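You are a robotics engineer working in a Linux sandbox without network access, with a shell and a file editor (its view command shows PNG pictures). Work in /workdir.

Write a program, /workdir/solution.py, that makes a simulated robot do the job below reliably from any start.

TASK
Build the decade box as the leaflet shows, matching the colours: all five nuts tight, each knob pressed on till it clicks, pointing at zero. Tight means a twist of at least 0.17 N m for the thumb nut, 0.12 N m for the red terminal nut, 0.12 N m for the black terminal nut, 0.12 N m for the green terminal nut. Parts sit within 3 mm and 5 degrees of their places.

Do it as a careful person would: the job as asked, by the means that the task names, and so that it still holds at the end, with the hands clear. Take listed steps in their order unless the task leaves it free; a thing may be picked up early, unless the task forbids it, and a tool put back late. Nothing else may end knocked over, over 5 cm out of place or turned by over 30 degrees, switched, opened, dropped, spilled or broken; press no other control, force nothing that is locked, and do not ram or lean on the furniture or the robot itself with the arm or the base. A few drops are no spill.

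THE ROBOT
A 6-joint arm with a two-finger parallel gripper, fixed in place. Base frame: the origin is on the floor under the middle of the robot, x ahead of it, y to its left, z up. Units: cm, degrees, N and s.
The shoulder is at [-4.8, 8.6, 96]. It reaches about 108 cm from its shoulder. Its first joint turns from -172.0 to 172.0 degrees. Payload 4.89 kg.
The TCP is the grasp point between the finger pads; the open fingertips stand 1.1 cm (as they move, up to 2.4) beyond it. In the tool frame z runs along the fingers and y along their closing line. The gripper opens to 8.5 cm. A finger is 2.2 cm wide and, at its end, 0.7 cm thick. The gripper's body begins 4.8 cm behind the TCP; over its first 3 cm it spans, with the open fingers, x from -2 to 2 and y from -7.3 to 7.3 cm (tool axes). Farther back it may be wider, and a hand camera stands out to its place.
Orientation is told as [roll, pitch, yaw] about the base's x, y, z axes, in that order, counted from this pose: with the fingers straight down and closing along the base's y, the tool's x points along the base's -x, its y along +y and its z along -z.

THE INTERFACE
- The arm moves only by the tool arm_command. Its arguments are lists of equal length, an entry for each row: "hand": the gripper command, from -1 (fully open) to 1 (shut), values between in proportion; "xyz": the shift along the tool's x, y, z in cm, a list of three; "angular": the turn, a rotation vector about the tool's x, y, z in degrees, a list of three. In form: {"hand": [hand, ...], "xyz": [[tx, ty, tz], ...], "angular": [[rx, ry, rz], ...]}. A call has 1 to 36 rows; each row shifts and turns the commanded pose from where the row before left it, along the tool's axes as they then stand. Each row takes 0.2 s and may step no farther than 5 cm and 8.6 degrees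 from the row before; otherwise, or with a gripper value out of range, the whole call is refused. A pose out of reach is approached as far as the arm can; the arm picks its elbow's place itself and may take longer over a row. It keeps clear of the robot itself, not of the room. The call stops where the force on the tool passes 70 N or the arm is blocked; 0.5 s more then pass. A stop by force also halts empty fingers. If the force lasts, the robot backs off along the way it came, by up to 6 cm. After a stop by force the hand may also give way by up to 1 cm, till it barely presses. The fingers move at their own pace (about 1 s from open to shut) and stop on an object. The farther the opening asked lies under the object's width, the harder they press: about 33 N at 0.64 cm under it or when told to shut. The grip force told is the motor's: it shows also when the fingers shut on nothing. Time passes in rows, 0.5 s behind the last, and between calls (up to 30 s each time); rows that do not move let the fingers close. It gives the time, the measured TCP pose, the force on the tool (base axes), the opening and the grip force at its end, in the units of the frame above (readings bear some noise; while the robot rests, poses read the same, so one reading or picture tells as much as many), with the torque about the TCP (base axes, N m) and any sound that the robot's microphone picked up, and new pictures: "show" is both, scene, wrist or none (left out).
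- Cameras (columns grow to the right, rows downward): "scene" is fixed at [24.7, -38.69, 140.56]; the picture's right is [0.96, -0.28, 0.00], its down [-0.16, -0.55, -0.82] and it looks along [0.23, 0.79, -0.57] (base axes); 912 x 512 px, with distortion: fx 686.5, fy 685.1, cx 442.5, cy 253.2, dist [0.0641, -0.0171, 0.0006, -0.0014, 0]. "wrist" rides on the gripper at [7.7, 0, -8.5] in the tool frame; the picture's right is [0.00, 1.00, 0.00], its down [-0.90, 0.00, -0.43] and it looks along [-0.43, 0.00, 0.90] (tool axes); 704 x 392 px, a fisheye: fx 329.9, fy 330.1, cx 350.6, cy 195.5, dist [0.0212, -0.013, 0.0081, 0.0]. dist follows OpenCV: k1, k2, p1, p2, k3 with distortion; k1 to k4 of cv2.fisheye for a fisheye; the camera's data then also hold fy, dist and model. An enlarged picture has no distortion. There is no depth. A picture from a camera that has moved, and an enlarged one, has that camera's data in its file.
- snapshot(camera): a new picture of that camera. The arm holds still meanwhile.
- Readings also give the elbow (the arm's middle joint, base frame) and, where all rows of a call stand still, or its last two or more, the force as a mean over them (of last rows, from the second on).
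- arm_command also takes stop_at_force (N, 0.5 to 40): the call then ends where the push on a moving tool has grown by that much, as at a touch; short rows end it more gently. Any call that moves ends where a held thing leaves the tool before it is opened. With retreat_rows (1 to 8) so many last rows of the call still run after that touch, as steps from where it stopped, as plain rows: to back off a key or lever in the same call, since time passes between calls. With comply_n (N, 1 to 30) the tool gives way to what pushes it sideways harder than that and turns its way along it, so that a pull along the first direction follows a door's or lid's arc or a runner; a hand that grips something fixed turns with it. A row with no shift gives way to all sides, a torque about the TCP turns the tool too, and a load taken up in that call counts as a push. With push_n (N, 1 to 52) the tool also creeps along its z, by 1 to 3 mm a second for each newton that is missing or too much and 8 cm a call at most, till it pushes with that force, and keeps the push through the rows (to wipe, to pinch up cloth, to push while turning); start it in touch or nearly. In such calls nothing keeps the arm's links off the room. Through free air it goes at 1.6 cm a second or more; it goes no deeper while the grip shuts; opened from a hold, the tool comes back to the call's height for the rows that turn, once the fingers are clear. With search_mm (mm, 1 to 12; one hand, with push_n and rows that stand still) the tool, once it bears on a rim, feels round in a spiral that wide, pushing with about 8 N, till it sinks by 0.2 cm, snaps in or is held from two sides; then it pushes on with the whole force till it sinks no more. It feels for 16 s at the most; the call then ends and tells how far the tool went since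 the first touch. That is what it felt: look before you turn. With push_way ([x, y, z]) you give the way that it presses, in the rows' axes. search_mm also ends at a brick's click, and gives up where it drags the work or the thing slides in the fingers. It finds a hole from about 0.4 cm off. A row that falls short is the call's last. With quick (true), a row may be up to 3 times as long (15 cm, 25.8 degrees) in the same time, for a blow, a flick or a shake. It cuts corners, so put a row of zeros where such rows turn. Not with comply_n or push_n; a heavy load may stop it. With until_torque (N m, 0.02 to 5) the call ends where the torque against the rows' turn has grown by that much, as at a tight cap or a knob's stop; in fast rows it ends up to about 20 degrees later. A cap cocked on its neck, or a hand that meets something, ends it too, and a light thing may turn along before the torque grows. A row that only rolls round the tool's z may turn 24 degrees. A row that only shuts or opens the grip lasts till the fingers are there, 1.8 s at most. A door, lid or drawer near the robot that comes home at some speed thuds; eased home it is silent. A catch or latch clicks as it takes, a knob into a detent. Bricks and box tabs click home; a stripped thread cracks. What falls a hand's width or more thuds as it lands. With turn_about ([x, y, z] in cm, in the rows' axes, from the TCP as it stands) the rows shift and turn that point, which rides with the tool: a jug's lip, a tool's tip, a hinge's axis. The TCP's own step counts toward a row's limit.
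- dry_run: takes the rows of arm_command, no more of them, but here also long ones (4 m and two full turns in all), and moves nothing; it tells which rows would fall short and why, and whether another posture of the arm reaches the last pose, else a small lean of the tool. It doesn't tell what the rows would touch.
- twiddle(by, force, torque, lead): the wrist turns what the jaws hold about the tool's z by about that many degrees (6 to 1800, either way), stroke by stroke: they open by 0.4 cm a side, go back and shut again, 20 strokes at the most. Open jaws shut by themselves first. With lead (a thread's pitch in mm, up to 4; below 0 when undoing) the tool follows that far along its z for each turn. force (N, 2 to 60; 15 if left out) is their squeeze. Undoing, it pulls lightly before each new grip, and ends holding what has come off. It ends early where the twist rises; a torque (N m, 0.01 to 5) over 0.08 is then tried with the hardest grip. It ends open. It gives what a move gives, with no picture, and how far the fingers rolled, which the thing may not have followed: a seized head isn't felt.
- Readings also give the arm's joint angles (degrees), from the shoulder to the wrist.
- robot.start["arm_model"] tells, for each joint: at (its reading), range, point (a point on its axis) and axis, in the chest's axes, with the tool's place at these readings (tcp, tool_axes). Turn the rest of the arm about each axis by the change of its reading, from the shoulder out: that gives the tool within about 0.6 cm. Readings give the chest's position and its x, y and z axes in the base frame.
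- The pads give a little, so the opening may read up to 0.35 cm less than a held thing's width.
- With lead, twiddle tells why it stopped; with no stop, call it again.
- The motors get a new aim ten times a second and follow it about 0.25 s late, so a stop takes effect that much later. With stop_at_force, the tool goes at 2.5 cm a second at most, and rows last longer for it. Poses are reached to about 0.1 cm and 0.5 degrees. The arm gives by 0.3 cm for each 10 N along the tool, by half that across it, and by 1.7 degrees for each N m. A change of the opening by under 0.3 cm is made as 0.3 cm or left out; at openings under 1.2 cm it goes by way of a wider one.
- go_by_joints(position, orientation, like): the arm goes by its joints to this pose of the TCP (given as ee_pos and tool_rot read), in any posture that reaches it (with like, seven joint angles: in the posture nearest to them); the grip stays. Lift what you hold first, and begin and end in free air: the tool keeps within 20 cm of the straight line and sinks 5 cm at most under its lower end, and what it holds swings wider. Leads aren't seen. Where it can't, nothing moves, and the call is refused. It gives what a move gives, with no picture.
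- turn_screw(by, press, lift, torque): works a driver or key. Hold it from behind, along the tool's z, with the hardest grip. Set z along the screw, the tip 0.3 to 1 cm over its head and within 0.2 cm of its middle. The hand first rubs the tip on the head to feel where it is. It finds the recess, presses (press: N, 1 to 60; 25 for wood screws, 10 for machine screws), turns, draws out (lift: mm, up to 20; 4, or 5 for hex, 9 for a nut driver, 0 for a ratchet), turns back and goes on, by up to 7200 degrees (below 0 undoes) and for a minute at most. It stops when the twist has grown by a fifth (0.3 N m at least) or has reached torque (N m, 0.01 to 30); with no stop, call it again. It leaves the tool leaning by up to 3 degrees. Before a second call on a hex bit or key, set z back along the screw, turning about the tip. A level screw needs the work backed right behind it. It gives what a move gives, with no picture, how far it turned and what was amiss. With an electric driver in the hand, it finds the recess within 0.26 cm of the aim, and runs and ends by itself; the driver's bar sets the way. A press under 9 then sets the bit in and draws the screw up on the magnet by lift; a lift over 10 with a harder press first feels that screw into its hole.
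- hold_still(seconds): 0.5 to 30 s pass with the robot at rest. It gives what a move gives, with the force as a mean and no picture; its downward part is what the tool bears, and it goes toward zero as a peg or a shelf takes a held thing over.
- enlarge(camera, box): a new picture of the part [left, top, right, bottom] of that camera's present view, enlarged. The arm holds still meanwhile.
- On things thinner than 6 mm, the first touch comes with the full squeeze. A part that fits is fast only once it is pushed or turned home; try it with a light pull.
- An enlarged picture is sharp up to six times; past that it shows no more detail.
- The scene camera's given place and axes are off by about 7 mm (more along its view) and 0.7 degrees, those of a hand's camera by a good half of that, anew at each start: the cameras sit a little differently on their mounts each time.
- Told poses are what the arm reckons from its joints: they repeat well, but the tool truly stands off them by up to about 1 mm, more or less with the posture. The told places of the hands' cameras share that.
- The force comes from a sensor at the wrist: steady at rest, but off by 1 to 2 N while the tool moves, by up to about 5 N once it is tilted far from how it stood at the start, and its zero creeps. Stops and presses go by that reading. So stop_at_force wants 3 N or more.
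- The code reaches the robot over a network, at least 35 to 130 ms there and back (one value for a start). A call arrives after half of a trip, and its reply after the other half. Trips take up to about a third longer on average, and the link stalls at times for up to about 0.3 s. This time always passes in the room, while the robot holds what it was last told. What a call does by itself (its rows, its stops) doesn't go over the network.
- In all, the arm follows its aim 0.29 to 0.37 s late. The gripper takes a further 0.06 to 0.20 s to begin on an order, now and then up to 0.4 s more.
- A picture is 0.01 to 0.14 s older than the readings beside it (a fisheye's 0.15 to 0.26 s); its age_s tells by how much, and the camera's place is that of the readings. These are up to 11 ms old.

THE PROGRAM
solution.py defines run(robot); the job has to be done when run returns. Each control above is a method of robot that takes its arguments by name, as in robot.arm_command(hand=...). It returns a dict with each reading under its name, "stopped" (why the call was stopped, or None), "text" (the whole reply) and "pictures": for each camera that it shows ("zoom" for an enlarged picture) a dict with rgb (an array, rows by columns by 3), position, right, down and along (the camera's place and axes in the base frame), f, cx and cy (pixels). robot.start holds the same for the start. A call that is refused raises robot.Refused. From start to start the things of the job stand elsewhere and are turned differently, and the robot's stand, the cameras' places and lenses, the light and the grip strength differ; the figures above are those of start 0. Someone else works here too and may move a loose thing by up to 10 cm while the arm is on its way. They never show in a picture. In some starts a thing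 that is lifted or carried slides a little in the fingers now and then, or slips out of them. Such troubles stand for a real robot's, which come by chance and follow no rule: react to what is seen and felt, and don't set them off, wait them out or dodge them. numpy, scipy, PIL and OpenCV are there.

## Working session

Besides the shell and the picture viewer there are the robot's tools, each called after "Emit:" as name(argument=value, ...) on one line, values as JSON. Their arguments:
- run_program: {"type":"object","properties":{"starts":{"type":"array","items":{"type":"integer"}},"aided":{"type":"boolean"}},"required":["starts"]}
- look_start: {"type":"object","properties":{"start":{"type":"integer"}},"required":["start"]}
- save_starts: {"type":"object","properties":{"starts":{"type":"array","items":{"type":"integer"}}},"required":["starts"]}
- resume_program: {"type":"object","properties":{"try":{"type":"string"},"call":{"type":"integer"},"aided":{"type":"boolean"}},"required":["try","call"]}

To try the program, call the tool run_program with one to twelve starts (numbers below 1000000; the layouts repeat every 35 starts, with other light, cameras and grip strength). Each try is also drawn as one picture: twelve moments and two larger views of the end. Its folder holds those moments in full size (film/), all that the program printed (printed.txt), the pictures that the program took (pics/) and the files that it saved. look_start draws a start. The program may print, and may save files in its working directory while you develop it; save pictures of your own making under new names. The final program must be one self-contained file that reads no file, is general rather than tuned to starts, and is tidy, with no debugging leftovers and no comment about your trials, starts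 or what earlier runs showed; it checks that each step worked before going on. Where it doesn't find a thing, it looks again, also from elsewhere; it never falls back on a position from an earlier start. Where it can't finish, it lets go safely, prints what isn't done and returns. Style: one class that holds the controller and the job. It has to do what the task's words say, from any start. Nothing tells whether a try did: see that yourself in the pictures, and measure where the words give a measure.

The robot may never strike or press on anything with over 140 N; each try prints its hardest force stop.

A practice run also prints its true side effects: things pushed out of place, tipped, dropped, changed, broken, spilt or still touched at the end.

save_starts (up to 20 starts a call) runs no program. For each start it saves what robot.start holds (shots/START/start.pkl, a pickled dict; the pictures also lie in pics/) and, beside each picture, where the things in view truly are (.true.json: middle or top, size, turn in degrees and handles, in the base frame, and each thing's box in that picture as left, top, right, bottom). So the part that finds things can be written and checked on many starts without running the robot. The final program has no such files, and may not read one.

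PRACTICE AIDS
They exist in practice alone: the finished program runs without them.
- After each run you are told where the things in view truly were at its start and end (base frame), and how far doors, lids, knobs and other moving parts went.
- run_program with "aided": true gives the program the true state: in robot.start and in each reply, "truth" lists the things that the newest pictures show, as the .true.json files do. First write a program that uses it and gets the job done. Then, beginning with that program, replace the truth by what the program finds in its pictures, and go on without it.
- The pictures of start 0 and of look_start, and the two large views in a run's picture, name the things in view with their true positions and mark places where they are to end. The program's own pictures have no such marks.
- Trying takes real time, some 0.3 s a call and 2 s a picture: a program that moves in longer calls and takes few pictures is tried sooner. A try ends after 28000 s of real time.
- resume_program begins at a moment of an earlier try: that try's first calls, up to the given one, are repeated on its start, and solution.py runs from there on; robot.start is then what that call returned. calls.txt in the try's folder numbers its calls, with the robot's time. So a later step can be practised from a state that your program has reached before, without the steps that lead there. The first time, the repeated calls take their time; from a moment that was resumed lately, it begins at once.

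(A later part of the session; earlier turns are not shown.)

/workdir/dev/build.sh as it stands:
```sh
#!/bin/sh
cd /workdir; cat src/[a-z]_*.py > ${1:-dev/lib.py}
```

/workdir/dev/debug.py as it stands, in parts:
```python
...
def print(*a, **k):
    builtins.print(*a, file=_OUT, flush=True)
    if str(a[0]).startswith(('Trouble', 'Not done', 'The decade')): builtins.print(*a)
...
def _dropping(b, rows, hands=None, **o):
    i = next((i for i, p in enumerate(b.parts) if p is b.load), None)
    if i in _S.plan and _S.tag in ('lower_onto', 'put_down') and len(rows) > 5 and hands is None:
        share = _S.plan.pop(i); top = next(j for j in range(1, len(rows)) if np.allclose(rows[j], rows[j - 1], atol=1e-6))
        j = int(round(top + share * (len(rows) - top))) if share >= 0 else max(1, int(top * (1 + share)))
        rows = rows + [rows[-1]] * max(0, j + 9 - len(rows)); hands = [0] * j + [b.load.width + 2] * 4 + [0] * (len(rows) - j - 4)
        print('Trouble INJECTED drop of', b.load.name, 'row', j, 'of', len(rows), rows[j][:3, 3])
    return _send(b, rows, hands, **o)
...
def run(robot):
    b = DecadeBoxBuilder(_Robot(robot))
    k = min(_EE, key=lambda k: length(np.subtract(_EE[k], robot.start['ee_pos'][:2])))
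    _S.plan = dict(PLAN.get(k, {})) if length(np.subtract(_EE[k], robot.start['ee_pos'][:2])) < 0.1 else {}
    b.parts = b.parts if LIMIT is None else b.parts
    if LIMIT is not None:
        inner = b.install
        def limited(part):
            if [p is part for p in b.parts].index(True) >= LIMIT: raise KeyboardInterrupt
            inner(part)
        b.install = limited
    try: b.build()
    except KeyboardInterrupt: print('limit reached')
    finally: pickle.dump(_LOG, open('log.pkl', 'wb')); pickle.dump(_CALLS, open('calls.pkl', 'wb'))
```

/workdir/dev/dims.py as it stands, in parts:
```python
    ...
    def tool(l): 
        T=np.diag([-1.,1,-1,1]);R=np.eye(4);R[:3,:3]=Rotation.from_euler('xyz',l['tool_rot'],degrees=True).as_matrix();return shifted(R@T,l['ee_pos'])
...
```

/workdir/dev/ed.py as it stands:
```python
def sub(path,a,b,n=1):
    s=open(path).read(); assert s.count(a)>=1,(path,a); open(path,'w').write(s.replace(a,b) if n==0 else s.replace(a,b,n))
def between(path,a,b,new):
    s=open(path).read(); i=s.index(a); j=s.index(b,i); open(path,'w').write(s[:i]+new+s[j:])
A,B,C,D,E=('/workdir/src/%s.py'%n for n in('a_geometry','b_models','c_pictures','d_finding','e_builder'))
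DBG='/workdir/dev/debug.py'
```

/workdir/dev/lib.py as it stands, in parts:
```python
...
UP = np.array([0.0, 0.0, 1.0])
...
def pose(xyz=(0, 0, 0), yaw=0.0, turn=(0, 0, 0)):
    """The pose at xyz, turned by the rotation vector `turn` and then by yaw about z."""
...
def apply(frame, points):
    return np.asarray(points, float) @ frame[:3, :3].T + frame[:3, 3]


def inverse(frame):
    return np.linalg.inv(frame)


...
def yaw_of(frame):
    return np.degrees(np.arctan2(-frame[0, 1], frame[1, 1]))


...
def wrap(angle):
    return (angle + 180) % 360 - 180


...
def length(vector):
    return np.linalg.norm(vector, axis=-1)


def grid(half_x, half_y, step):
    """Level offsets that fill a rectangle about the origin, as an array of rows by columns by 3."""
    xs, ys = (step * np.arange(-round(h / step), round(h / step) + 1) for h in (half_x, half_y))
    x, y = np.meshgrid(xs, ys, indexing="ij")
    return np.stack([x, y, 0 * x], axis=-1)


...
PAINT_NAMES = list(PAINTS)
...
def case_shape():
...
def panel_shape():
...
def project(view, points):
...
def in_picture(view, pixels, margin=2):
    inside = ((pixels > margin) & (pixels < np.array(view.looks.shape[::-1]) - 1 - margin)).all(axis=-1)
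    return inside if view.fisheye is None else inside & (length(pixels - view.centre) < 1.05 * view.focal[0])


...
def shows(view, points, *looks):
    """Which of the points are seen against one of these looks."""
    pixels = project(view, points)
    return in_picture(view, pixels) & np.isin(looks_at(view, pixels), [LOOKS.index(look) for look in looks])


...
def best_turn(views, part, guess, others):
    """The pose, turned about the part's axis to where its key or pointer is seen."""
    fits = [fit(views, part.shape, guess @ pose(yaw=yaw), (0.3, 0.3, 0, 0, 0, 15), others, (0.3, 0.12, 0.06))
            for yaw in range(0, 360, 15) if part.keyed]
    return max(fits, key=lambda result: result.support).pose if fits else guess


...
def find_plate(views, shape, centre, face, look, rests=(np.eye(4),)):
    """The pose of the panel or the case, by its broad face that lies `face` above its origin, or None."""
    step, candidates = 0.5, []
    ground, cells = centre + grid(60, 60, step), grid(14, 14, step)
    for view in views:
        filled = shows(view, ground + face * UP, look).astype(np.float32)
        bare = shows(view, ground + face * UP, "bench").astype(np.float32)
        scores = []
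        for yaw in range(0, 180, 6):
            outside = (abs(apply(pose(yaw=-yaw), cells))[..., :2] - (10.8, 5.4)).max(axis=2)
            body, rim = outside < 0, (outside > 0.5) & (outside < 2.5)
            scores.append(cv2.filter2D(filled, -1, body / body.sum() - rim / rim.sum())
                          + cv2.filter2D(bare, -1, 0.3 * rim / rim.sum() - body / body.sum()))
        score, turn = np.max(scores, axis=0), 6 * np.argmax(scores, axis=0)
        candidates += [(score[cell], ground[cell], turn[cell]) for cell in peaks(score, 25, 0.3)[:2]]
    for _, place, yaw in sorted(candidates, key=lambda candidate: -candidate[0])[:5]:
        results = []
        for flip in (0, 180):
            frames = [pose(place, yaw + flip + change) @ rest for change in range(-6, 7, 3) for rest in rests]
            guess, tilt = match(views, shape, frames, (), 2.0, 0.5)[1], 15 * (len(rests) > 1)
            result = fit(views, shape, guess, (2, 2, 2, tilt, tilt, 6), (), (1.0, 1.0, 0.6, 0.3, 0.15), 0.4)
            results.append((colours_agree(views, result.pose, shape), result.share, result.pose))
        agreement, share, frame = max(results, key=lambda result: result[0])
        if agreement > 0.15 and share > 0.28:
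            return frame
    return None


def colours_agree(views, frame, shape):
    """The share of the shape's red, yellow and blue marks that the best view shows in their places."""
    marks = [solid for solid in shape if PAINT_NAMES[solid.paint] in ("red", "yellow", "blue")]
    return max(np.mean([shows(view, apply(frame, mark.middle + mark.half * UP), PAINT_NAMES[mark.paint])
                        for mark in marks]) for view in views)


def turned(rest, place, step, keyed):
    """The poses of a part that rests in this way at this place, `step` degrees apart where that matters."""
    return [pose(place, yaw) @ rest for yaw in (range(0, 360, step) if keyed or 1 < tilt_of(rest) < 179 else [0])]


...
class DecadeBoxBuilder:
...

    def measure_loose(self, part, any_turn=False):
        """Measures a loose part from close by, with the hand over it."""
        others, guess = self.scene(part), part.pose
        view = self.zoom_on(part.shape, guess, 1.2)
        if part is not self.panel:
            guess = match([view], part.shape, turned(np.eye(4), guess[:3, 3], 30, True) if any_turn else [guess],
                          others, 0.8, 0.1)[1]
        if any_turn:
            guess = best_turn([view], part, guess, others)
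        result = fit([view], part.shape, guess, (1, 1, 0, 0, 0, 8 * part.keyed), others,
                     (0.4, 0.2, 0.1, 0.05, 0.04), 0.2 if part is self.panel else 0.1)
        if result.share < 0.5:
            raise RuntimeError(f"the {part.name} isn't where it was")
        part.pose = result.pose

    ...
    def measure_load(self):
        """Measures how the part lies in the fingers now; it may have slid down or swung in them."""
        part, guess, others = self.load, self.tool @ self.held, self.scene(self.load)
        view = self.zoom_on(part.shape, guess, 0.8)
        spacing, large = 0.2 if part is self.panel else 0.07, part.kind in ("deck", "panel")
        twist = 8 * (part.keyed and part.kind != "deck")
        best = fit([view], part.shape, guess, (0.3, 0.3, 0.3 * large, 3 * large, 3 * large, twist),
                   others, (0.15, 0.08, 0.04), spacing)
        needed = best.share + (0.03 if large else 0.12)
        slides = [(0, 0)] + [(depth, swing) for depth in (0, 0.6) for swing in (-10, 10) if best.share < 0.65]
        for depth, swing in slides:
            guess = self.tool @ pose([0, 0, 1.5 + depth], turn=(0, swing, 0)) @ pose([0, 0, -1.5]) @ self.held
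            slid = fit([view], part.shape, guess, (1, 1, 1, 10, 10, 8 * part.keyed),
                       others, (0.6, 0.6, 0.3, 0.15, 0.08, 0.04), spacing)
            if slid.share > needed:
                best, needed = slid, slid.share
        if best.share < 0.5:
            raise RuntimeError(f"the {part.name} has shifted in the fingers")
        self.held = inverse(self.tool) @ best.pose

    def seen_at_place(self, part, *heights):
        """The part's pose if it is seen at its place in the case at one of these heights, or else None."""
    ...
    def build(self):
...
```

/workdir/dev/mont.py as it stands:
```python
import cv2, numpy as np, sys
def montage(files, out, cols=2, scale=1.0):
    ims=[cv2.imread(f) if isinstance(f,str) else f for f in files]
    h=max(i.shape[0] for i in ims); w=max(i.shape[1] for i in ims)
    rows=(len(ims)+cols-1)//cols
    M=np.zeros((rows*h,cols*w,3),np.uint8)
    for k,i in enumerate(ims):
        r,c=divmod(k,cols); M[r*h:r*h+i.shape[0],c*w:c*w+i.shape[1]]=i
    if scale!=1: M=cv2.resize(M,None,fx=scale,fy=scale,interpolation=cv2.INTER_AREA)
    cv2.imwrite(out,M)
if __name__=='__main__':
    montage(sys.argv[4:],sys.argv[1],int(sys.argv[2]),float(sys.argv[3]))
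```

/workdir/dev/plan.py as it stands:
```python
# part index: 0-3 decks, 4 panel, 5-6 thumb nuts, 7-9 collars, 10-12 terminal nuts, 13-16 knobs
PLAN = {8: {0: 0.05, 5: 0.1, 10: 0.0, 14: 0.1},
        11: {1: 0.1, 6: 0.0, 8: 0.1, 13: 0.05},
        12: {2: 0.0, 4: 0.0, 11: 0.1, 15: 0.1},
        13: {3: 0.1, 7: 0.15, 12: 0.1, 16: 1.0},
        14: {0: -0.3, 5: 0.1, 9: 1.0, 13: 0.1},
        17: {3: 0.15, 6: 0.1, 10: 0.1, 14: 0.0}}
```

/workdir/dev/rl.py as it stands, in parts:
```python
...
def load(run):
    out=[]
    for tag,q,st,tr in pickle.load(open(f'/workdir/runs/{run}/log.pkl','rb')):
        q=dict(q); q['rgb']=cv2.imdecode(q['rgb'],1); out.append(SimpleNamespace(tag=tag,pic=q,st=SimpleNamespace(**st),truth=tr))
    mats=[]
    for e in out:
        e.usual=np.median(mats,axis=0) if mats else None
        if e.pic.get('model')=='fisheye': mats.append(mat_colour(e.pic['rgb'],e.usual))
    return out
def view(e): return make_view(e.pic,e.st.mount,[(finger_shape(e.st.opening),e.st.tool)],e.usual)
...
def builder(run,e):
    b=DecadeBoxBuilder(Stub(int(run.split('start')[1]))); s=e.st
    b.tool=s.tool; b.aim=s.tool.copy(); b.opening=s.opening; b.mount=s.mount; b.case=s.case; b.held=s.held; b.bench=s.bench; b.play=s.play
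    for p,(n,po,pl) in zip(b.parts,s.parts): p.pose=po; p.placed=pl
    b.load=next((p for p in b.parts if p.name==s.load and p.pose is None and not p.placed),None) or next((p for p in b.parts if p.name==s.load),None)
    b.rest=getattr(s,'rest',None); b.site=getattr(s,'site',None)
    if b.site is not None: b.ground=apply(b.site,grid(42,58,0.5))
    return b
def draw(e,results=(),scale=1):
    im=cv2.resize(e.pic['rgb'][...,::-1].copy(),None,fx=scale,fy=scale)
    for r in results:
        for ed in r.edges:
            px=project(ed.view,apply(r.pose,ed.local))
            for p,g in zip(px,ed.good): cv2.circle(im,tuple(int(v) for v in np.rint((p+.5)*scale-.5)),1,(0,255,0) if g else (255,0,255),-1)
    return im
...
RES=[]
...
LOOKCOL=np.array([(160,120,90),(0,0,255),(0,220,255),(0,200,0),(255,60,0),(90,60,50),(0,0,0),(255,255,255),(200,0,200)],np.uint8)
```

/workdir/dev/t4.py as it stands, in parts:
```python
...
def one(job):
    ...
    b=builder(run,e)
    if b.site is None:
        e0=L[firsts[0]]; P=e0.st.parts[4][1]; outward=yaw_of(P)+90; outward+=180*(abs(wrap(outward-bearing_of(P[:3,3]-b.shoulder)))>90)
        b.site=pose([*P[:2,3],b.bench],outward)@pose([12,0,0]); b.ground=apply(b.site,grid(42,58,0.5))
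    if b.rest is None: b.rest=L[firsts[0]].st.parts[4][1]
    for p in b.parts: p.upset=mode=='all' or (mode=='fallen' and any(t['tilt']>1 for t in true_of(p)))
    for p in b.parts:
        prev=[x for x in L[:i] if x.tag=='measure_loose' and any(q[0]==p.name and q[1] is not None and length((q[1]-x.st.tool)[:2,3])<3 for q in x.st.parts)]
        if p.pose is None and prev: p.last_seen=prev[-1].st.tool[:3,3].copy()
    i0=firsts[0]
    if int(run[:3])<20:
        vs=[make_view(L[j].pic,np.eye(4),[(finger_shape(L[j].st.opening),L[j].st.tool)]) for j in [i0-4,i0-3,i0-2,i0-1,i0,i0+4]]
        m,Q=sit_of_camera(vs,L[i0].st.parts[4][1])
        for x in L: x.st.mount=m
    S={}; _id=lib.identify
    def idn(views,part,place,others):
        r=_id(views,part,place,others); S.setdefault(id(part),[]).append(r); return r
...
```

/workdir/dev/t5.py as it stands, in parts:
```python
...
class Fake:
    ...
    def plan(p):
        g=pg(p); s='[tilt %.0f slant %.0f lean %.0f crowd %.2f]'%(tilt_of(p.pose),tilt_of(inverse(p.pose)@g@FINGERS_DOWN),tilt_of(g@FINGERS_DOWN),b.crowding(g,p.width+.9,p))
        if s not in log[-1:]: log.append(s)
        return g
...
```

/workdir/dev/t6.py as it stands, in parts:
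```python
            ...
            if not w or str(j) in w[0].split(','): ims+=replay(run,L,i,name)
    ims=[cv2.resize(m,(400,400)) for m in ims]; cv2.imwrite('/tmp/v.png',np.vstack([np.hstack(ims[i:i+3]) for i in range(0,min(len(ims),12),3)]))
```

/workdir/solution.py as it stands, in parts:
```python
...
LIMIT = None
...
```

```bash
cd /workdir; export OMP_NUM_THREADS=1; sed -i 's/        if p.pose is None and prev: p.last_seen=prev\[-1\].st.tool\[:3,3\]/        if p.pose is None and prev: p.last_seen=prev[-1].st.tool[:3,3].copy()/' dev/t4.py; timeout 570 python3 dev/t4.py fallen 1,2,3 '020_start1[0-47]' '020_start8' '019_*' 2>&1 | cut -c1-230
```

```text
020_start10 1 27s | red deck d 3.2 tilt 92/92  LOW 0.40 0.33 red deck  MARGIN 0.40 0.33 red deck
020_start11 1 15s  LOW 0.59 0.27 yellow knob  MARGIN 0.77 0.56 black collar
020_start12 1 19s  LOW 0.56 0.37 brass thumb nut  MARGIN 0.61 0.42 red collar
020_start13 1 16s  LOW 0.55 0.16 yellow knob  MARGIN 0.62 0.43 red collar
020_start14 1 23s  LOW 0.63 0.29 red knob  MARGIN 0.67 0.42 red collar
020_start17 1 17s  LOW 0.57 0.15 yellow knob  MARGIN 0.72 0.53 black collar
020_start8 1 24s  LOW 0.60 0.29 yellow knob  MARGIN 0.67 0.47 green collar
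019_start1 1 43s  LOW 0.54 0.42 red collar  MARGIN 0.60 0.59 green terminal nut
019_start3 1 34s | black collar d 0.1 tilt 0/180  LOW 0.55 0.16 yellow knob  MARGIN 0.63 0.58 black collar
019_start5 1 42s  LOW 0.55 0.31 yellow knob  MARGIN 0.61 0.47 black terminal nut
019_start6 1 51s  LOW 0.54 0.23 yellow knob  MARGIN 0.58 0.51 red terminal nut
019_start8 1 73s  LOW 0.57 0.04 blue knob  MARGIN 0.60 0.51 red knob
020_start10 2 29s  LOW 0.59 0.31 red deck  MARGIN 0.73 0.56 black collar
020_start11 2 32s  LOW 0.46 0.06 blue knob  MARGIN 0.49 0.35 yellow deck
020_start12 2 28s  LOW 0.58 0.39 brass thumb nut  MARGIN 0.60 0.42 red collar
020_start13 2 17s  LOW 0.61 0.42 red collar  MARGIN 0.61 0.42 red collar
020_start14 2 17s  LOW 0.61 0.28 red knob  MARGIN 0.65 0.43 red collar
020_start17 2 18s  LOW 0.58 0.15 yellow knob  MARGIN 0.71 0.51 black collar
020_start8 2 25s  LOW 0.57 0.03 blue knob  MARGIN 0.66 0.46 green collar
019_start1 2 44s  LOW 0.56 0.45 brass thumb nut  MARGIN 0.56 0.61 green terminal nut
019_start3 2 34s | black collar d 0.1 tilt 0/180  LOW 0.54 0.24 yellow knob  MARGIN 0.62 0.47 black collar
019_start5 2 48s  LOW 0.54 0.31 yellow knob  MARGIN 0.63 0.48 black terminal nut
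019_start6 2 51s | brass thumb nut d 0.5 tilt 0/90  LOW 0.49 0.50 brass thumb nut  MARGIN 0.49 0.50 brass thumb nut
019_start8 2 76s  LOW 0.55 0.04 blue knob  MARGIN 0.61 0.53 red knob
020_start10 3 37s  LOW 0.57 0.36 brass thumb nut  MARGIN 0.60 0.39 red terminal nut
020_start11 3 39s | yellow deck d 1.0 tilt 88/59  LOW 0.45 0.33 yellow deck  MARGIN 0.45 0.33 yellow deck
020_start12 3 27s  LOW 0.59 0.37 brass thumb nut  MARGIN 0.60 0.42 red collar
020_start13 3 10s  LOW 0.60 0.16 yellow knob  MARGIN 0.62 0.43 red collar
020_start14 3 21s  LOW 0.58 0.37 brass thumb nut  MARGIN 0.60 0.44 red collar
020_start17 3 22s  LOW 0.55 0.31 yellow knob  MARGIN 0.59 0.42 red collar
020_start8 3 12s  LOW 0.57 0.10 blue deck  MARGIN 0.72 0.54 black collar
```

```bash
cd /workdir/dev; cat > _a.py <<'E'
from rl import *
import glob
ims=[]
for run in sorted(r.split('/')[-1] for a in ('019_*','020_*','018_start2','018_start10') for r in glob.glob('/workdir/runs/'+a)):
    L=load(run); n=0
    for i,e in enumerate(L):
        if e.pic.get('model')=='fisheye': continue
        v=None
        for t in e.truth or []:
            if 'collar' in t['name'] and t['tilt']>60 and n<3:
                v=v or view(e); c=np.array(t['centre']); p=project(v,c); r=int(1.6*v.focal[0]/length(c-v.frame[:3,3]))
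                if in_picture(v,p,r) and r>90:
                    x,y=p.astype(int); im=cv2.resize(e.pic['rgb'][y-r:y+r,x-r:x+r,::-1],(330,330)); im=np.clip(im*1.0*(1.8 if 'black' in t['name'] else 1.1),0,255).astype(np.uint8)
                    cv2.putText(im,f"{run[1:]} {t['tilt']}",(5,20),0,.6,(0,255,255),2); ims.append(im); n+=1
print(len(ims)); montage(ims[:16],'/tmp/v.png',4,1)
E
python3 _a.py
```

```text
3
```

View /tmp/v.png

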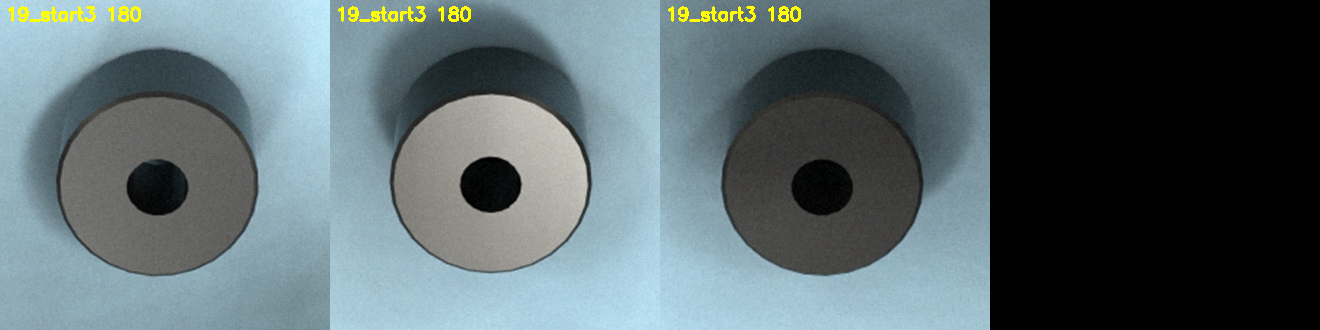

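```bash
cd /workdir/dev; cat > _a.py <<'E'
from rl import *
import glob
ims=[]
for run,col in (('019_start3','black'),('018_start3','black'),('018_start3','red'),('020_start13','red'),('020_start16','red')):
    L=load(run); n=0
    for i,e in enumerate(L):
        if e.pic.get('model')=='fisheye' or e.tag not in('inspect','measure_loose'): continue
        v=None
        for t in e.truth or []:
            if 'collar' in t['name'] and col in t['name'] and n<3 and t['centre'][2]<75:
                v=v or view(e); c=np.array(t['centre']); p=project(v,c); r=int(1.4*v.focal[0]/length(c-v.frame[:3,3]))
                if in_picture(v,p,r) and r>90:
                    x,y=p.astype(int); im=cv2.resize(e.pic['rgb'][y-r:y+r,x-r:x+r,::-1],(400,400),interpolation=cv2.INTER_CUBIC); im=np.clip(im*1.0*(1.8 if 'black' in t['name'] else 1.1),0,255).astype(np.uint8)
                    cv2.putText(im,f"{run[1:]} {t['tilt']}",(5,20),0,.6,(0,255,255),2); ims.append(im); n+=1
print(len(ims)); montage(ims[:12],'/tmp/v.png',4,1)
E
python3 _a.py
```

```text
9
```

View /tmp/v.png

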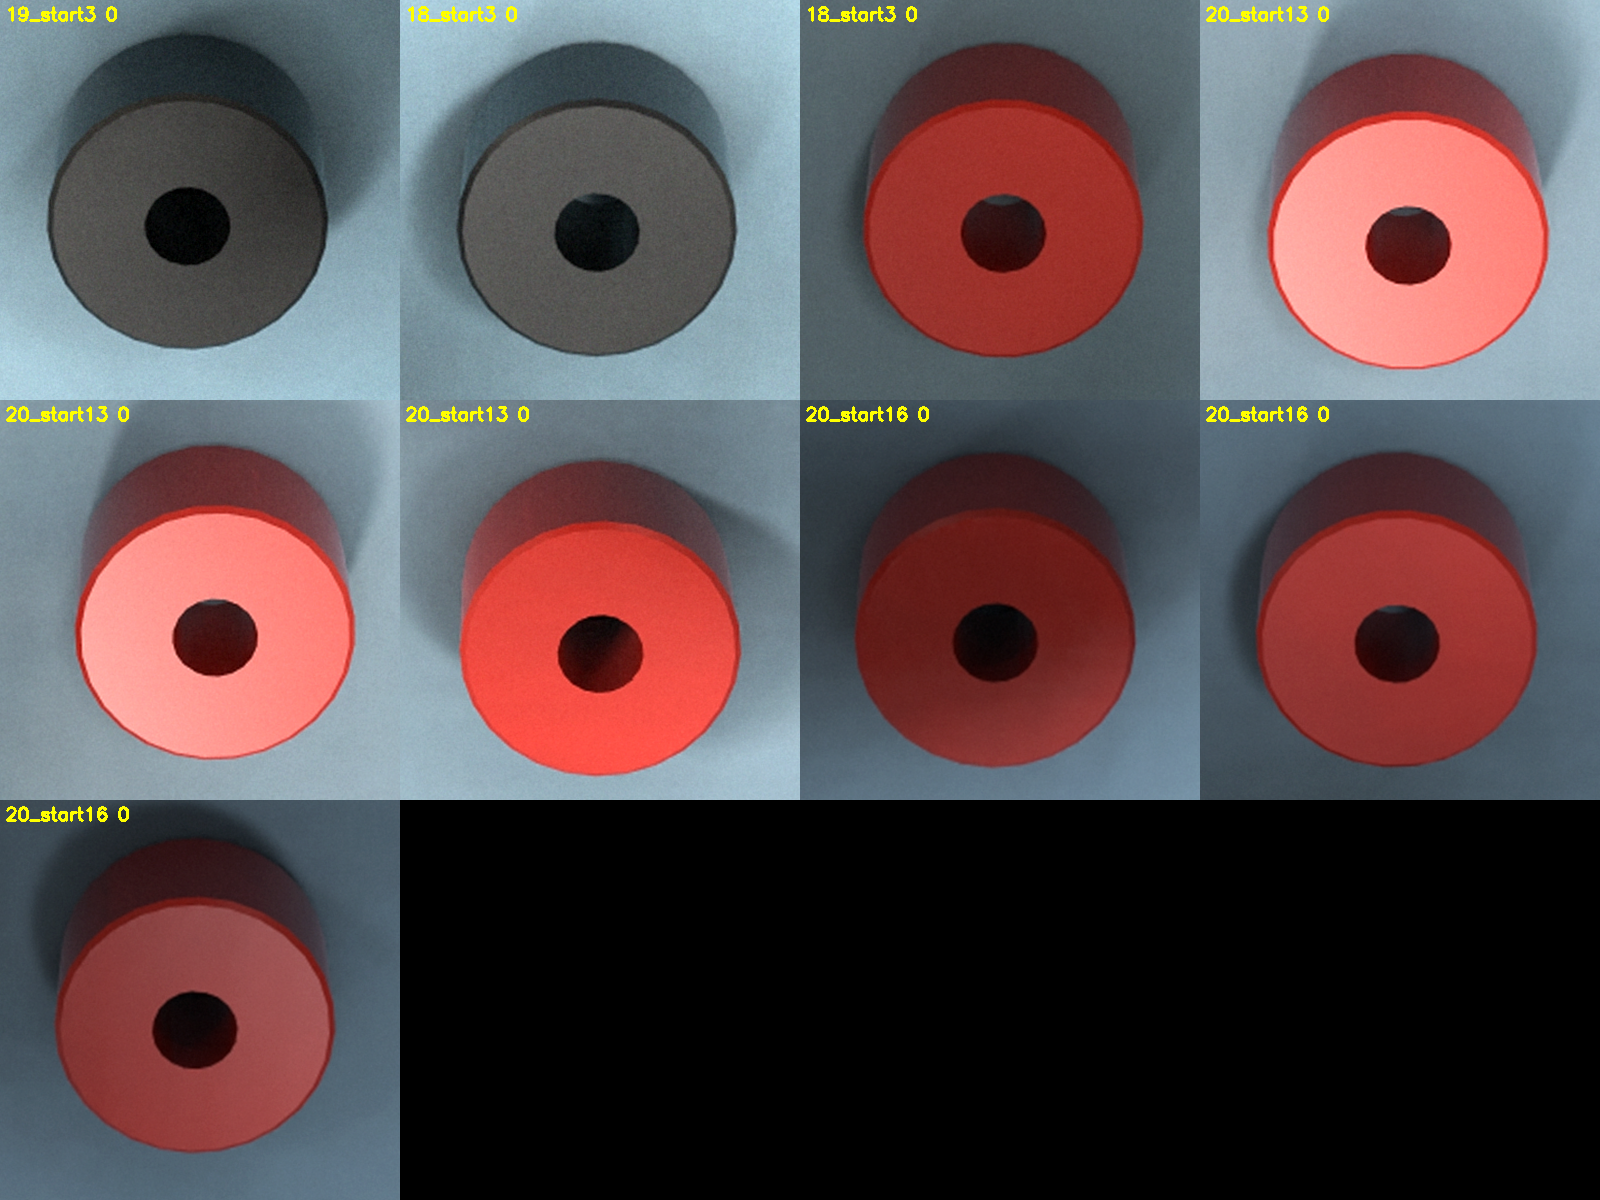

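```bash
cd /workdir/dev; cat > _e.py <<'E'
from ed import *
sub(E,'''            raise RuntimeError(f"the {part.name} has shifted in the fingers")
''','''            raise RuntimeError(f"the {part.name} has shifted in the fingers")
        if part.kind == "knob" and abs(yaw_of(inverse(best.pose) @ best_turn([view], part, best.pose, others))) > 10:
            raise RuntimeError(f"the {part.name} points another way than it seemed to")
''')
between(DBG,'_EE = {','_send = ','')
sub(DBG,'''        rows = rows + [rows[-1]] * max(0, j + 9 - len(rows)); hands = [0] * j + [b.load.width + 2] * 4 + [0] * (len(rows) - j - 4)
''','''        j = min(j, len(rows) - 1); rows = rows[:j + 1] + [rows[j]] * 10; hands = [0] * j + [b.load.width + 2] * 5 + [0] * 6
''')
sub(DBG,'''    b.parts = b.parts if LIMIT is None else b.parts
''','''    drags = set(DRAG.get(k, ())) if _S.plan else set(); stock = b.take_stock
    def stocked(part, wide):
        stock(part, wide); i = [p is part for p in b.parts].index(True)
        if i in drags and part.pose is not None: drags.discard(i); part.blocked += [np.eye(4)] * 2; print('Trouble INJECTED blocked', part.name)
    b.take_stock = stocked
''')
E
python3 _e.py; cat > mk.sh <<'E'
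#!/bin/sh
cd /workdir; dev/build.sh; cat dev/lib.py dev/debug.py dev/plan.py > solution.py; echo "LIMIT = ${1:-None}" >> solution.py
python3 - >> solution.py <<'P'
import pickle
exec(open('/workdir/dev/plan.py').read())
print('_EE =', {k: tuple(pickle.load(open(f'/workdir/shots/{k}/start.pkl','rb'))['ee_pos'][:2]) for k in [0, *PLAN]})
P
python3 -c "import ast;ast.parse(open('solution.py').read())"
E
cat tight.py | head -30; cd ..; python3 dev/tight.py 020_start0 020_start2 020_start4 020_start9 020_start16 020_start12 020_start13 020_start14 020_start8 2>&1 | cut -c1-260
```

```text
from rl import *
import glob
for run in sys.argv[1:]:
    L=load(run); C=pickle.load(open(f'runs/{run}/calls.pkl','rb')); out=[]
    for i,e in enumerate(L):
        if e.tag!='measure_load' or 'nut' not in e.st.load: continue
        def near(e2,P):
            c=[t for t in e2.truth or [] if 'nut' in t['name'] and length(np.array(t['centre'][:2])-P[:2])<1.2]
            return c[0] if c else None
        P=(e.st.tool@e.st.held)[:3,3]; t0=near(e,P)
        j=next((j for j in range(i+1,len(L)) if L[j].tag in('seen_at_place','measure_load')),None)
        if j is None or L[j].tag!='seen_at_place': continue
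        Q=L[j].st.tool[:3,3]; t1=next((near(x,Q) for x in L[j-2:j+8] if x.st.time>=L[j].st.time and near(x,Q)),None)
        if t0 is None:
            k=max(k for k in range(i) if L[k].tag=='measure_loose'); t0=near(L[k],L[k].st.tool[:3,3])
            if t0: t0=dict(t0,yaw=t0['yaw']+yaw_of(e.st.tool)-yaw_of(L[k].st.tool))
        cs=[c for c in C if 'time' in c[4] and e.st.time<c[4]['time']<=L[j].st.time]
        tw=[c[4]['fingers rolled'] for c in cs if c[1]=='twiddle']; own=[c for c in cs if c[2]=='run_down' and 'until_torque' in c[3]]
        out.append('%s %s n%d %s'%(e.st.load[:7],'%.0f'%wrap(t0['yaw']-t1['yaw']) if t0 and t1 else '?',len(own),[int(x) for x in tw]))
    print(run,'g',next(c[4]['grip_force'] for c in C if c[4].get('grip_force',0)>10),' | '.join(out))
020_start0 g 32.7 brass t 19 n7 [20] | brass t 22 n7 [10] | red ter 19 n7 [26] | black t 19 n7 [10] | green t 16 n7 [10]
020_start2 g 40.2 brass t 19 n7 [1] | brass t 24 n7 [9] | red ter 19 n7 [9] | black t 23 n7 [9] | green t 23 n7 [1]
020_start4 g 28.8 brass t 20 n7 [8] | brass t 22 n7 [8] | red ter 15 n7 [8] | black t 20 n7 [9] | green t 21 n7 [8]
020_start9 g 22.3 brass t 21 n7 [317, 51] | brass t 21 n7 [45] | red ter 16 n7 [52] | black t 19 n7 [8] | green t 19 n7 [19]
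020_start16 g 22.8 brass t 17 n7 [0] | brass t 22 n7 [53] | red ter 15 n7 [9] | black t 15 n7 [9] | green t 16 n7 [38]
020_start12 g 42.7 brass t 20 n7 [1] | brass t 26 n7 [10] | red ter 15 n7 [1] | black t 20 n7 [1] | green t 19 n7 [1]
020_start13 g 42.0 brass t 23 n7 [9] | brass t 30 n7 [0] | red ter 18 n7 [9] | black t 19 n7 [1] | green t 23 n7 [1]
020_start14 g 39.9 brass t 24 n7 [7] | brass t 23 n7 [0] | red ter 18 n7 [7] | black t 22 n7 [7] | green t 22 n7 [7]
020_start8 g 35.7 brass t 22 n7 [8] | brass t 24 n7 [0] | red ter 18 n7 [9] | black t 18 n7 [9] | green t 19 n7 [9]
```

```bash
cd /workdir/dev; cat > _a.py <<'E'
from rl import *
import glob
for run in sorted(r.split('/')[-1] for a in sys.argv[1:] for r in glob.glob('/workdir/runs/'+a)):
    L=load(run); e=L[0]; v=view(e); P=[t for x in L[:8] for t in x.truth or [] if t['name']=='dial panel'][0]
    f=find_plate([v],panel_shape(),np.array([*e.st.tool[:2,3],75.4]),0.2,'light')
    if f is None: print(run,'NONE'); continue
    out=[]
    for x in L:
        if x.tag=='zoom':
            b=builder(run,x); p=next(p for p in b.parts if p.pose is not None and p is not b.panel); true=p.pose; b.zoom_on=lambda *a: view(x); p.pose=true@pose([.3,.2,0],100)
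            try: b.measure_loose(p,p.keyed); d=inverse(true)@p.pose; out.append('%s %.2f %.0f s%.2f'%(p.name[:9],length(d[:2,3]),yaw_of(d)*p.keyed,RES[-1].share))
            except RuntimeError: out.append(p.name+' FAIL %.2f'%RES[-1].share)
    print(run,(f[:2,3]-P['centre'][:2]).round(1),'%.0f a%.2f'%(wrap(yaw_of(f)-P['yaw']),colours_agree([v],f,panel_shape())),'s%.2f'%max(r.share for r in RES[:2]),' | '.join(out),flush=True); RES.clear()
E
export OMP_NUM_THREADS=1; (timeout 560 python3 _a.py '024_*' > /tmp/o1.txt 2>&1 & timeout 560 python3 _a.py '020_*' > /tmp/o2.txt 2>&1; wait); cat /tmp/o1.txt /tmp/o2.txt
```

```text
024_start106 [0.7 0.2] 0 a0.33 s0.74 yellow de 0.30 -0 s0.96 | blue deck 0.34 0 s0.89 | black ter 0.12 0 s0.92 | green col 0.12 0 s0.95 | red knob 0.13 -0 s0.96
024_start113 [-0.2  0.2] 0 a0.33 s0.88 yellow de 0.33 0 s0.94 | blue deck 0.36 0 s0.89 | black ter 0.05 0 s0.92 | green col 0.05 0 s0.91 | red knob 0.02 -0 s0.94
024_start117 [-0.2 -0. ] -0 a0.33 s0.68 yellow de 0.43 -0 s0.83 | blue deck 0.41 0 s0.89 | black ter 0.14 0 s0.90 | green col 0.09 0 s0.96 | red knob 0.08 0 s0.93
024_start121 [ 0.1 -0.1] -0 a0.33 s0.72 yellow de 0.40 -0 s0.88 | blue deck 0.43 -0 s0.91 | black ter 0.14 0 s0.90 | green col 0.09 0 s0.95 | red knob 0.06 1 s0.96
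024_start123 [ 0.9 -0.2] -0 a0.33 s0.72 yellow de 0.37 0 s0.95 | blue deck 0.33 1 s0.91 | black ter 0.12 0 s0.91 | green col 0.13 0 s0.96 | red knob 0.12 0 s0.95
024_start39 NONE
024_start41 [-0.3 -0.6] -0 a0.67 s0.80 yellow de 0.33 -0 s0.92 | blue deck 0.36 -0 s0.89 | black ter 0.09 0 s0.92 | green col 0.08 0 s0.90 | red knob 0.04 -1 s0.94
024_start43 [0.3 0. ] -0 a0.33 s0.56 yellow de 0.34 -0 s0.96 | blue deck 0.33 -0 s0.89 | black ter 0.05 0 s0.93 | green col 0.08 0 s0.92 | red knob 0.09 -0 s0.95
024_start72 [-0.1 -0.2] -0 a0.33 s0.66 yellow de 0.36 -1 s0.84 | blue deck 0.37 -0 s0.89 | black ter 0.10 0 s0.91 | green col 0.02 0 s0.97 | red knob 0.01 -0 s0.95
024_start77 [-0.4 -0.3] 0 a0.33 s0.67 yellow de 0.21 0 s0.96 | blue deck 0.26 1 s0.90 | black ter 0.07 0 s0.91 | green col 0.04 0 s0.95 | red knob 0.06 -0 s0.92
024_start83 [-0.3  0.2] -0 a0.33 s0.72 yellow de 0.37 -0 s0.84 | blue deck 0.31 0 s0.90 | black ter 0.09 0 s0.90 | green col 0.05 0 s0.97 | red knob 0.02 -1 s0.94
024_start84 [-0.6  0.1] 0 a0.33 s0.72 yellow de 0.35 -0 s0.96 | blue deck 0.43 0 s0.90 | black ter 0.03 0 s0.94 | green col 0.03 0 s0.87 | red knob 0.01 -0 s0.94
020_start0 [-0.1 -0.2] -0 a0.33 s0.71 
020_start10 NONE
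020_start11 [ 0.2 -0.5] 0 a0.33 s0.34 
020_start12 [-0.1 -0. ] 0 a0.33 s0.80 
020_start13 [-0.4  0.3] -0 a0.33 s0.73 
020_start14 [ 0.2 -0.1] 0 a0.67 s0.86 
020_start16 [-0.2 -0.1] -0 a0.67 s0.73 
020_start17 [-0.   0.8] 1 a0.33 s0.80 
020_start2 [0.1 0.7] -0 a0.33 s0.60 
020_start4 [-0.1 -0.5] 0 a0.67 s0.80 
020_start8 [-0.4  0.1] -0 a0.33 s0.77 
020_start9 [-0. -0.] -1 a0.33 s0.78 
```

```bash
cd /workdir/dev; cat > _e.py <<'E'
from ed import *
between(D,'''    return max(np.mean([shows(view, apply(frame, mark.middle''','def turned','''    across = grid(0.8, 0.8, 0.4).reshape(-1, 3) + UP
    return max(np.mean([shows(view, apply(frame, mark.middle + mark.half * across), PAINT_NAMES[mark.paint]).any()
                        for mark in marks]) for view in views)


''')
sub(D,'agreement > 0.15 and share','agreement > 0.3 and share')
E
python3 _e.py; ./build.sh; cat > _a.py <<'E'
from rl import *
import glob
ims=[]; A=[]; _c=lib.colours_agree
def ca(*a): r=_c(*a); A.append(round(float(r),2)); return r
lib.colours_agree=ca
for run in sorted(r.split('/')[-1] for a in sys.argv[1:] for r in glob.glob('/workdir/runs/'+a)):
    L=load(run); e=L[0]; v=view(e); P=[t for x in L[:8] for t in x.truth or [] if t['name']=='dial panel'][0]; RES.clear(); A.clear()
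    f=find_plate([v],panel_shape(),np.array([*e.st.tool[:2,3],75.4]),0.2,'light'); s=f'{run} {f is not None} {A} {np.round([r.share for r in RES],2)}'
    if f is None or max(r.share for r in RES[:2])<.5: ims+=[draw(e,RES[:1]),LOOKCOL[v.looks]]
    vs=[view(x) for x in L if x.tag=='survey'][:6]; RES.clear(); A.clear()
    f=find_plate(vs,case_shape(),np.array([*P['centre'][:2],74]),0.7,'green'); print(s,'case',A,np.round([r.share for r in RES],2),flush=True)
if ims: montage(ims,f'/tmp/v{sys.argv[1][:3]}.png',2,1)
E
export OMP_NUM_THREADS=1; rm -f /tmp/v02*.png; (timeout 560 python3 _a.py '024_*' > /tmp/o1.txt 2>&1 & timeout 560 python3 _a.py '020_*' > /tmp/o2.txt 2>&1; wait); cat /tmp/o1.txt /tmp/o2.txt; ls /tmp/v02*
```

```text
024_start106 True [0.0, 0.67] [0.34 0.74] case [0.07, 1.0] [0.18 0.63]
024_start113 True [0.0, 0.67] [0.31 0.88] case [0.07, 1.0] [0.2  0.63]
024_start117 True [0.0, 0.67] [0.33 0.68] case [0.13, 1.0] [0.16 0.7 ]
024_start121 True [0.0, 1.0] [0.33 0.72] case [0.13, 1.0] [0.16 0.68]
024_start123 True [0.0, 0.67] [0.29 0.72] case [0.07, 1.0] [0.17 0.66]
024_start39 True [0.0, 0.67] [0.26 0.8 ] case [0.07, 1.0] [0.18 0.67]
024_start41 True [0.0, 1.0] [0.35 0.88] case [0.07, 1.0] [0.16 0.7 ]
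024_start43 True [0.0, 0.33] [0.28 0.56] case [0.07, 1.0] [0.22 0.6 ]
024_start72 True [0.0, 0.67] [0.24 0.66] case [1.0, 0.0] [0.65 0.2 ]
024_start77 True [0.0, 0.67] [0.36 0.67] case [0.07, 1.0] [0.17 0.68]
024_start83 True [0.0, 0.33] [0.29 0.72] case [0.13, 1.0] [0.18 0.64]
024_start84 True [0.0, 0.67] [0.26 0.72] case [0.07, 1.0] [0.13 0.66]
020_start0 True [0.0, 1.0] [0.27 0.71] case [0.07, 1.0] [0.19 0.64]
020_start10 True [0.0, 1.0] [0.24 0.34] case [0.07, 1.0] [0.19 0.69]
020_start11 True [0.0, 1.0] [0.29 0.66] case [0.07, 1.0] [0.18 0.64]
020_start12 True [0.0, 1.0] [0.32 0.8 ] case [0.13, 1.0] [0.19 0.61]
020_start13 True [0.0, 1.0] [0.26 0.73] case [0.07, 1.0] [0.24 0.72]
020_start14 True [0.0, 1.0] [0.22 0.86] case [0.07, 1.0] [0.16 0.66]
020_start16 True [0.0, 1.0] [0.32 0.73] case [0.13, 1.0] [0.16 0.65]
020_start17 True [0.0, 1.0] [0.34 0.8 ] case [0.07, 1.0] [0.17 0.71]
020_start2 True [0.0, 1.0] [0.25 0.6 ] case [1.0, 0.0] [0.59 0.17]
020_start4 True [0.0, 1.0] [0.3 0.8] case [0.07, 1.0] [0.18 0.64]
020_start8 True [0.0, 0.33] [0.36 0.77] case [0.07, 1.0] [0.18 0.68]
020_start9 True [0.0, 0.33] [0.31 0.78] case [0.07, 1.0] [0.21 0.71]
/tmp/v020.png
```

```bash
cd /workdir/dev; cat > _e.py <<'E'
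from ed import *
sub(D,'''key=lambda result: result[0])
        if agreement > 0.3 and share > 0.28:''','''key=lambda result: result[0] + result[1])
        if share > (0.28 if agreement > 0.3 else 0.55):''')
E
python3 _e.py; ./build.sh
```

```text
(no output)
```

View /tmp/v020.png

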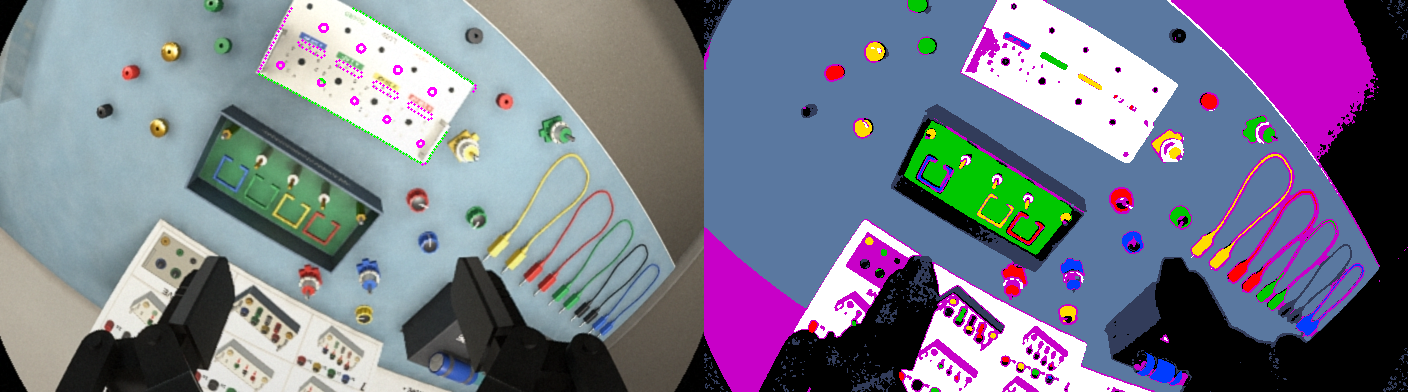

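```bash
cd /workdir; cat > dev/plan.py <<'E'
# part index: 0-3 decks, 4 panel, 5-6 thumb nuts, 7-9 collars, 10-12 terminal nuts, 13-16 knobs
PLAN = {8: {0: 0.05, 5: 0.1, 10: 0.0, 14: 0.1},
        11: {1: 0.1, 6: 0.0, 8: 0.1, 13: 0.05},
        17: {3: 0.15, 6: 0.1, 10: 0.1, 14: 0.0},
        117: {0: 0.0, 4: 1.0, 7: 0.0, 11: 0.0, 15: 0.0},
        77: {2: 0.0, 4: 0.5, 8: 0.0, 12: 0.05, 16: 0.0},
        84: {1: 0.7, 5: 0.8, 9: 0.0, 13: 0.9},
        121: {3: 0.0, 6: 0.0, 10: 0.9, 14: 0.0}}
DRAG = {8: [5], 17: [3], 77: [12], 121: [14]}
E
dev/mk.sh; tail -2 solution.py; rm -rf dev/src_025; cp -r src dev/src_025; python3 -m pyflakes dev/lib.py 2>&1 | head
```

```text
LIMIT = None
_EE = {0: (23.8, 43.8), 8: (17.85, 42.09), 11: (14.24, 51.68), 17: (25.4, 41.04), 117: (37.18, 49.83), 77: (39.52, -19.91), 84: (9.5, 60.58), 121: (61.99, -13.43)}
python3.13: No module named pyflakes
```

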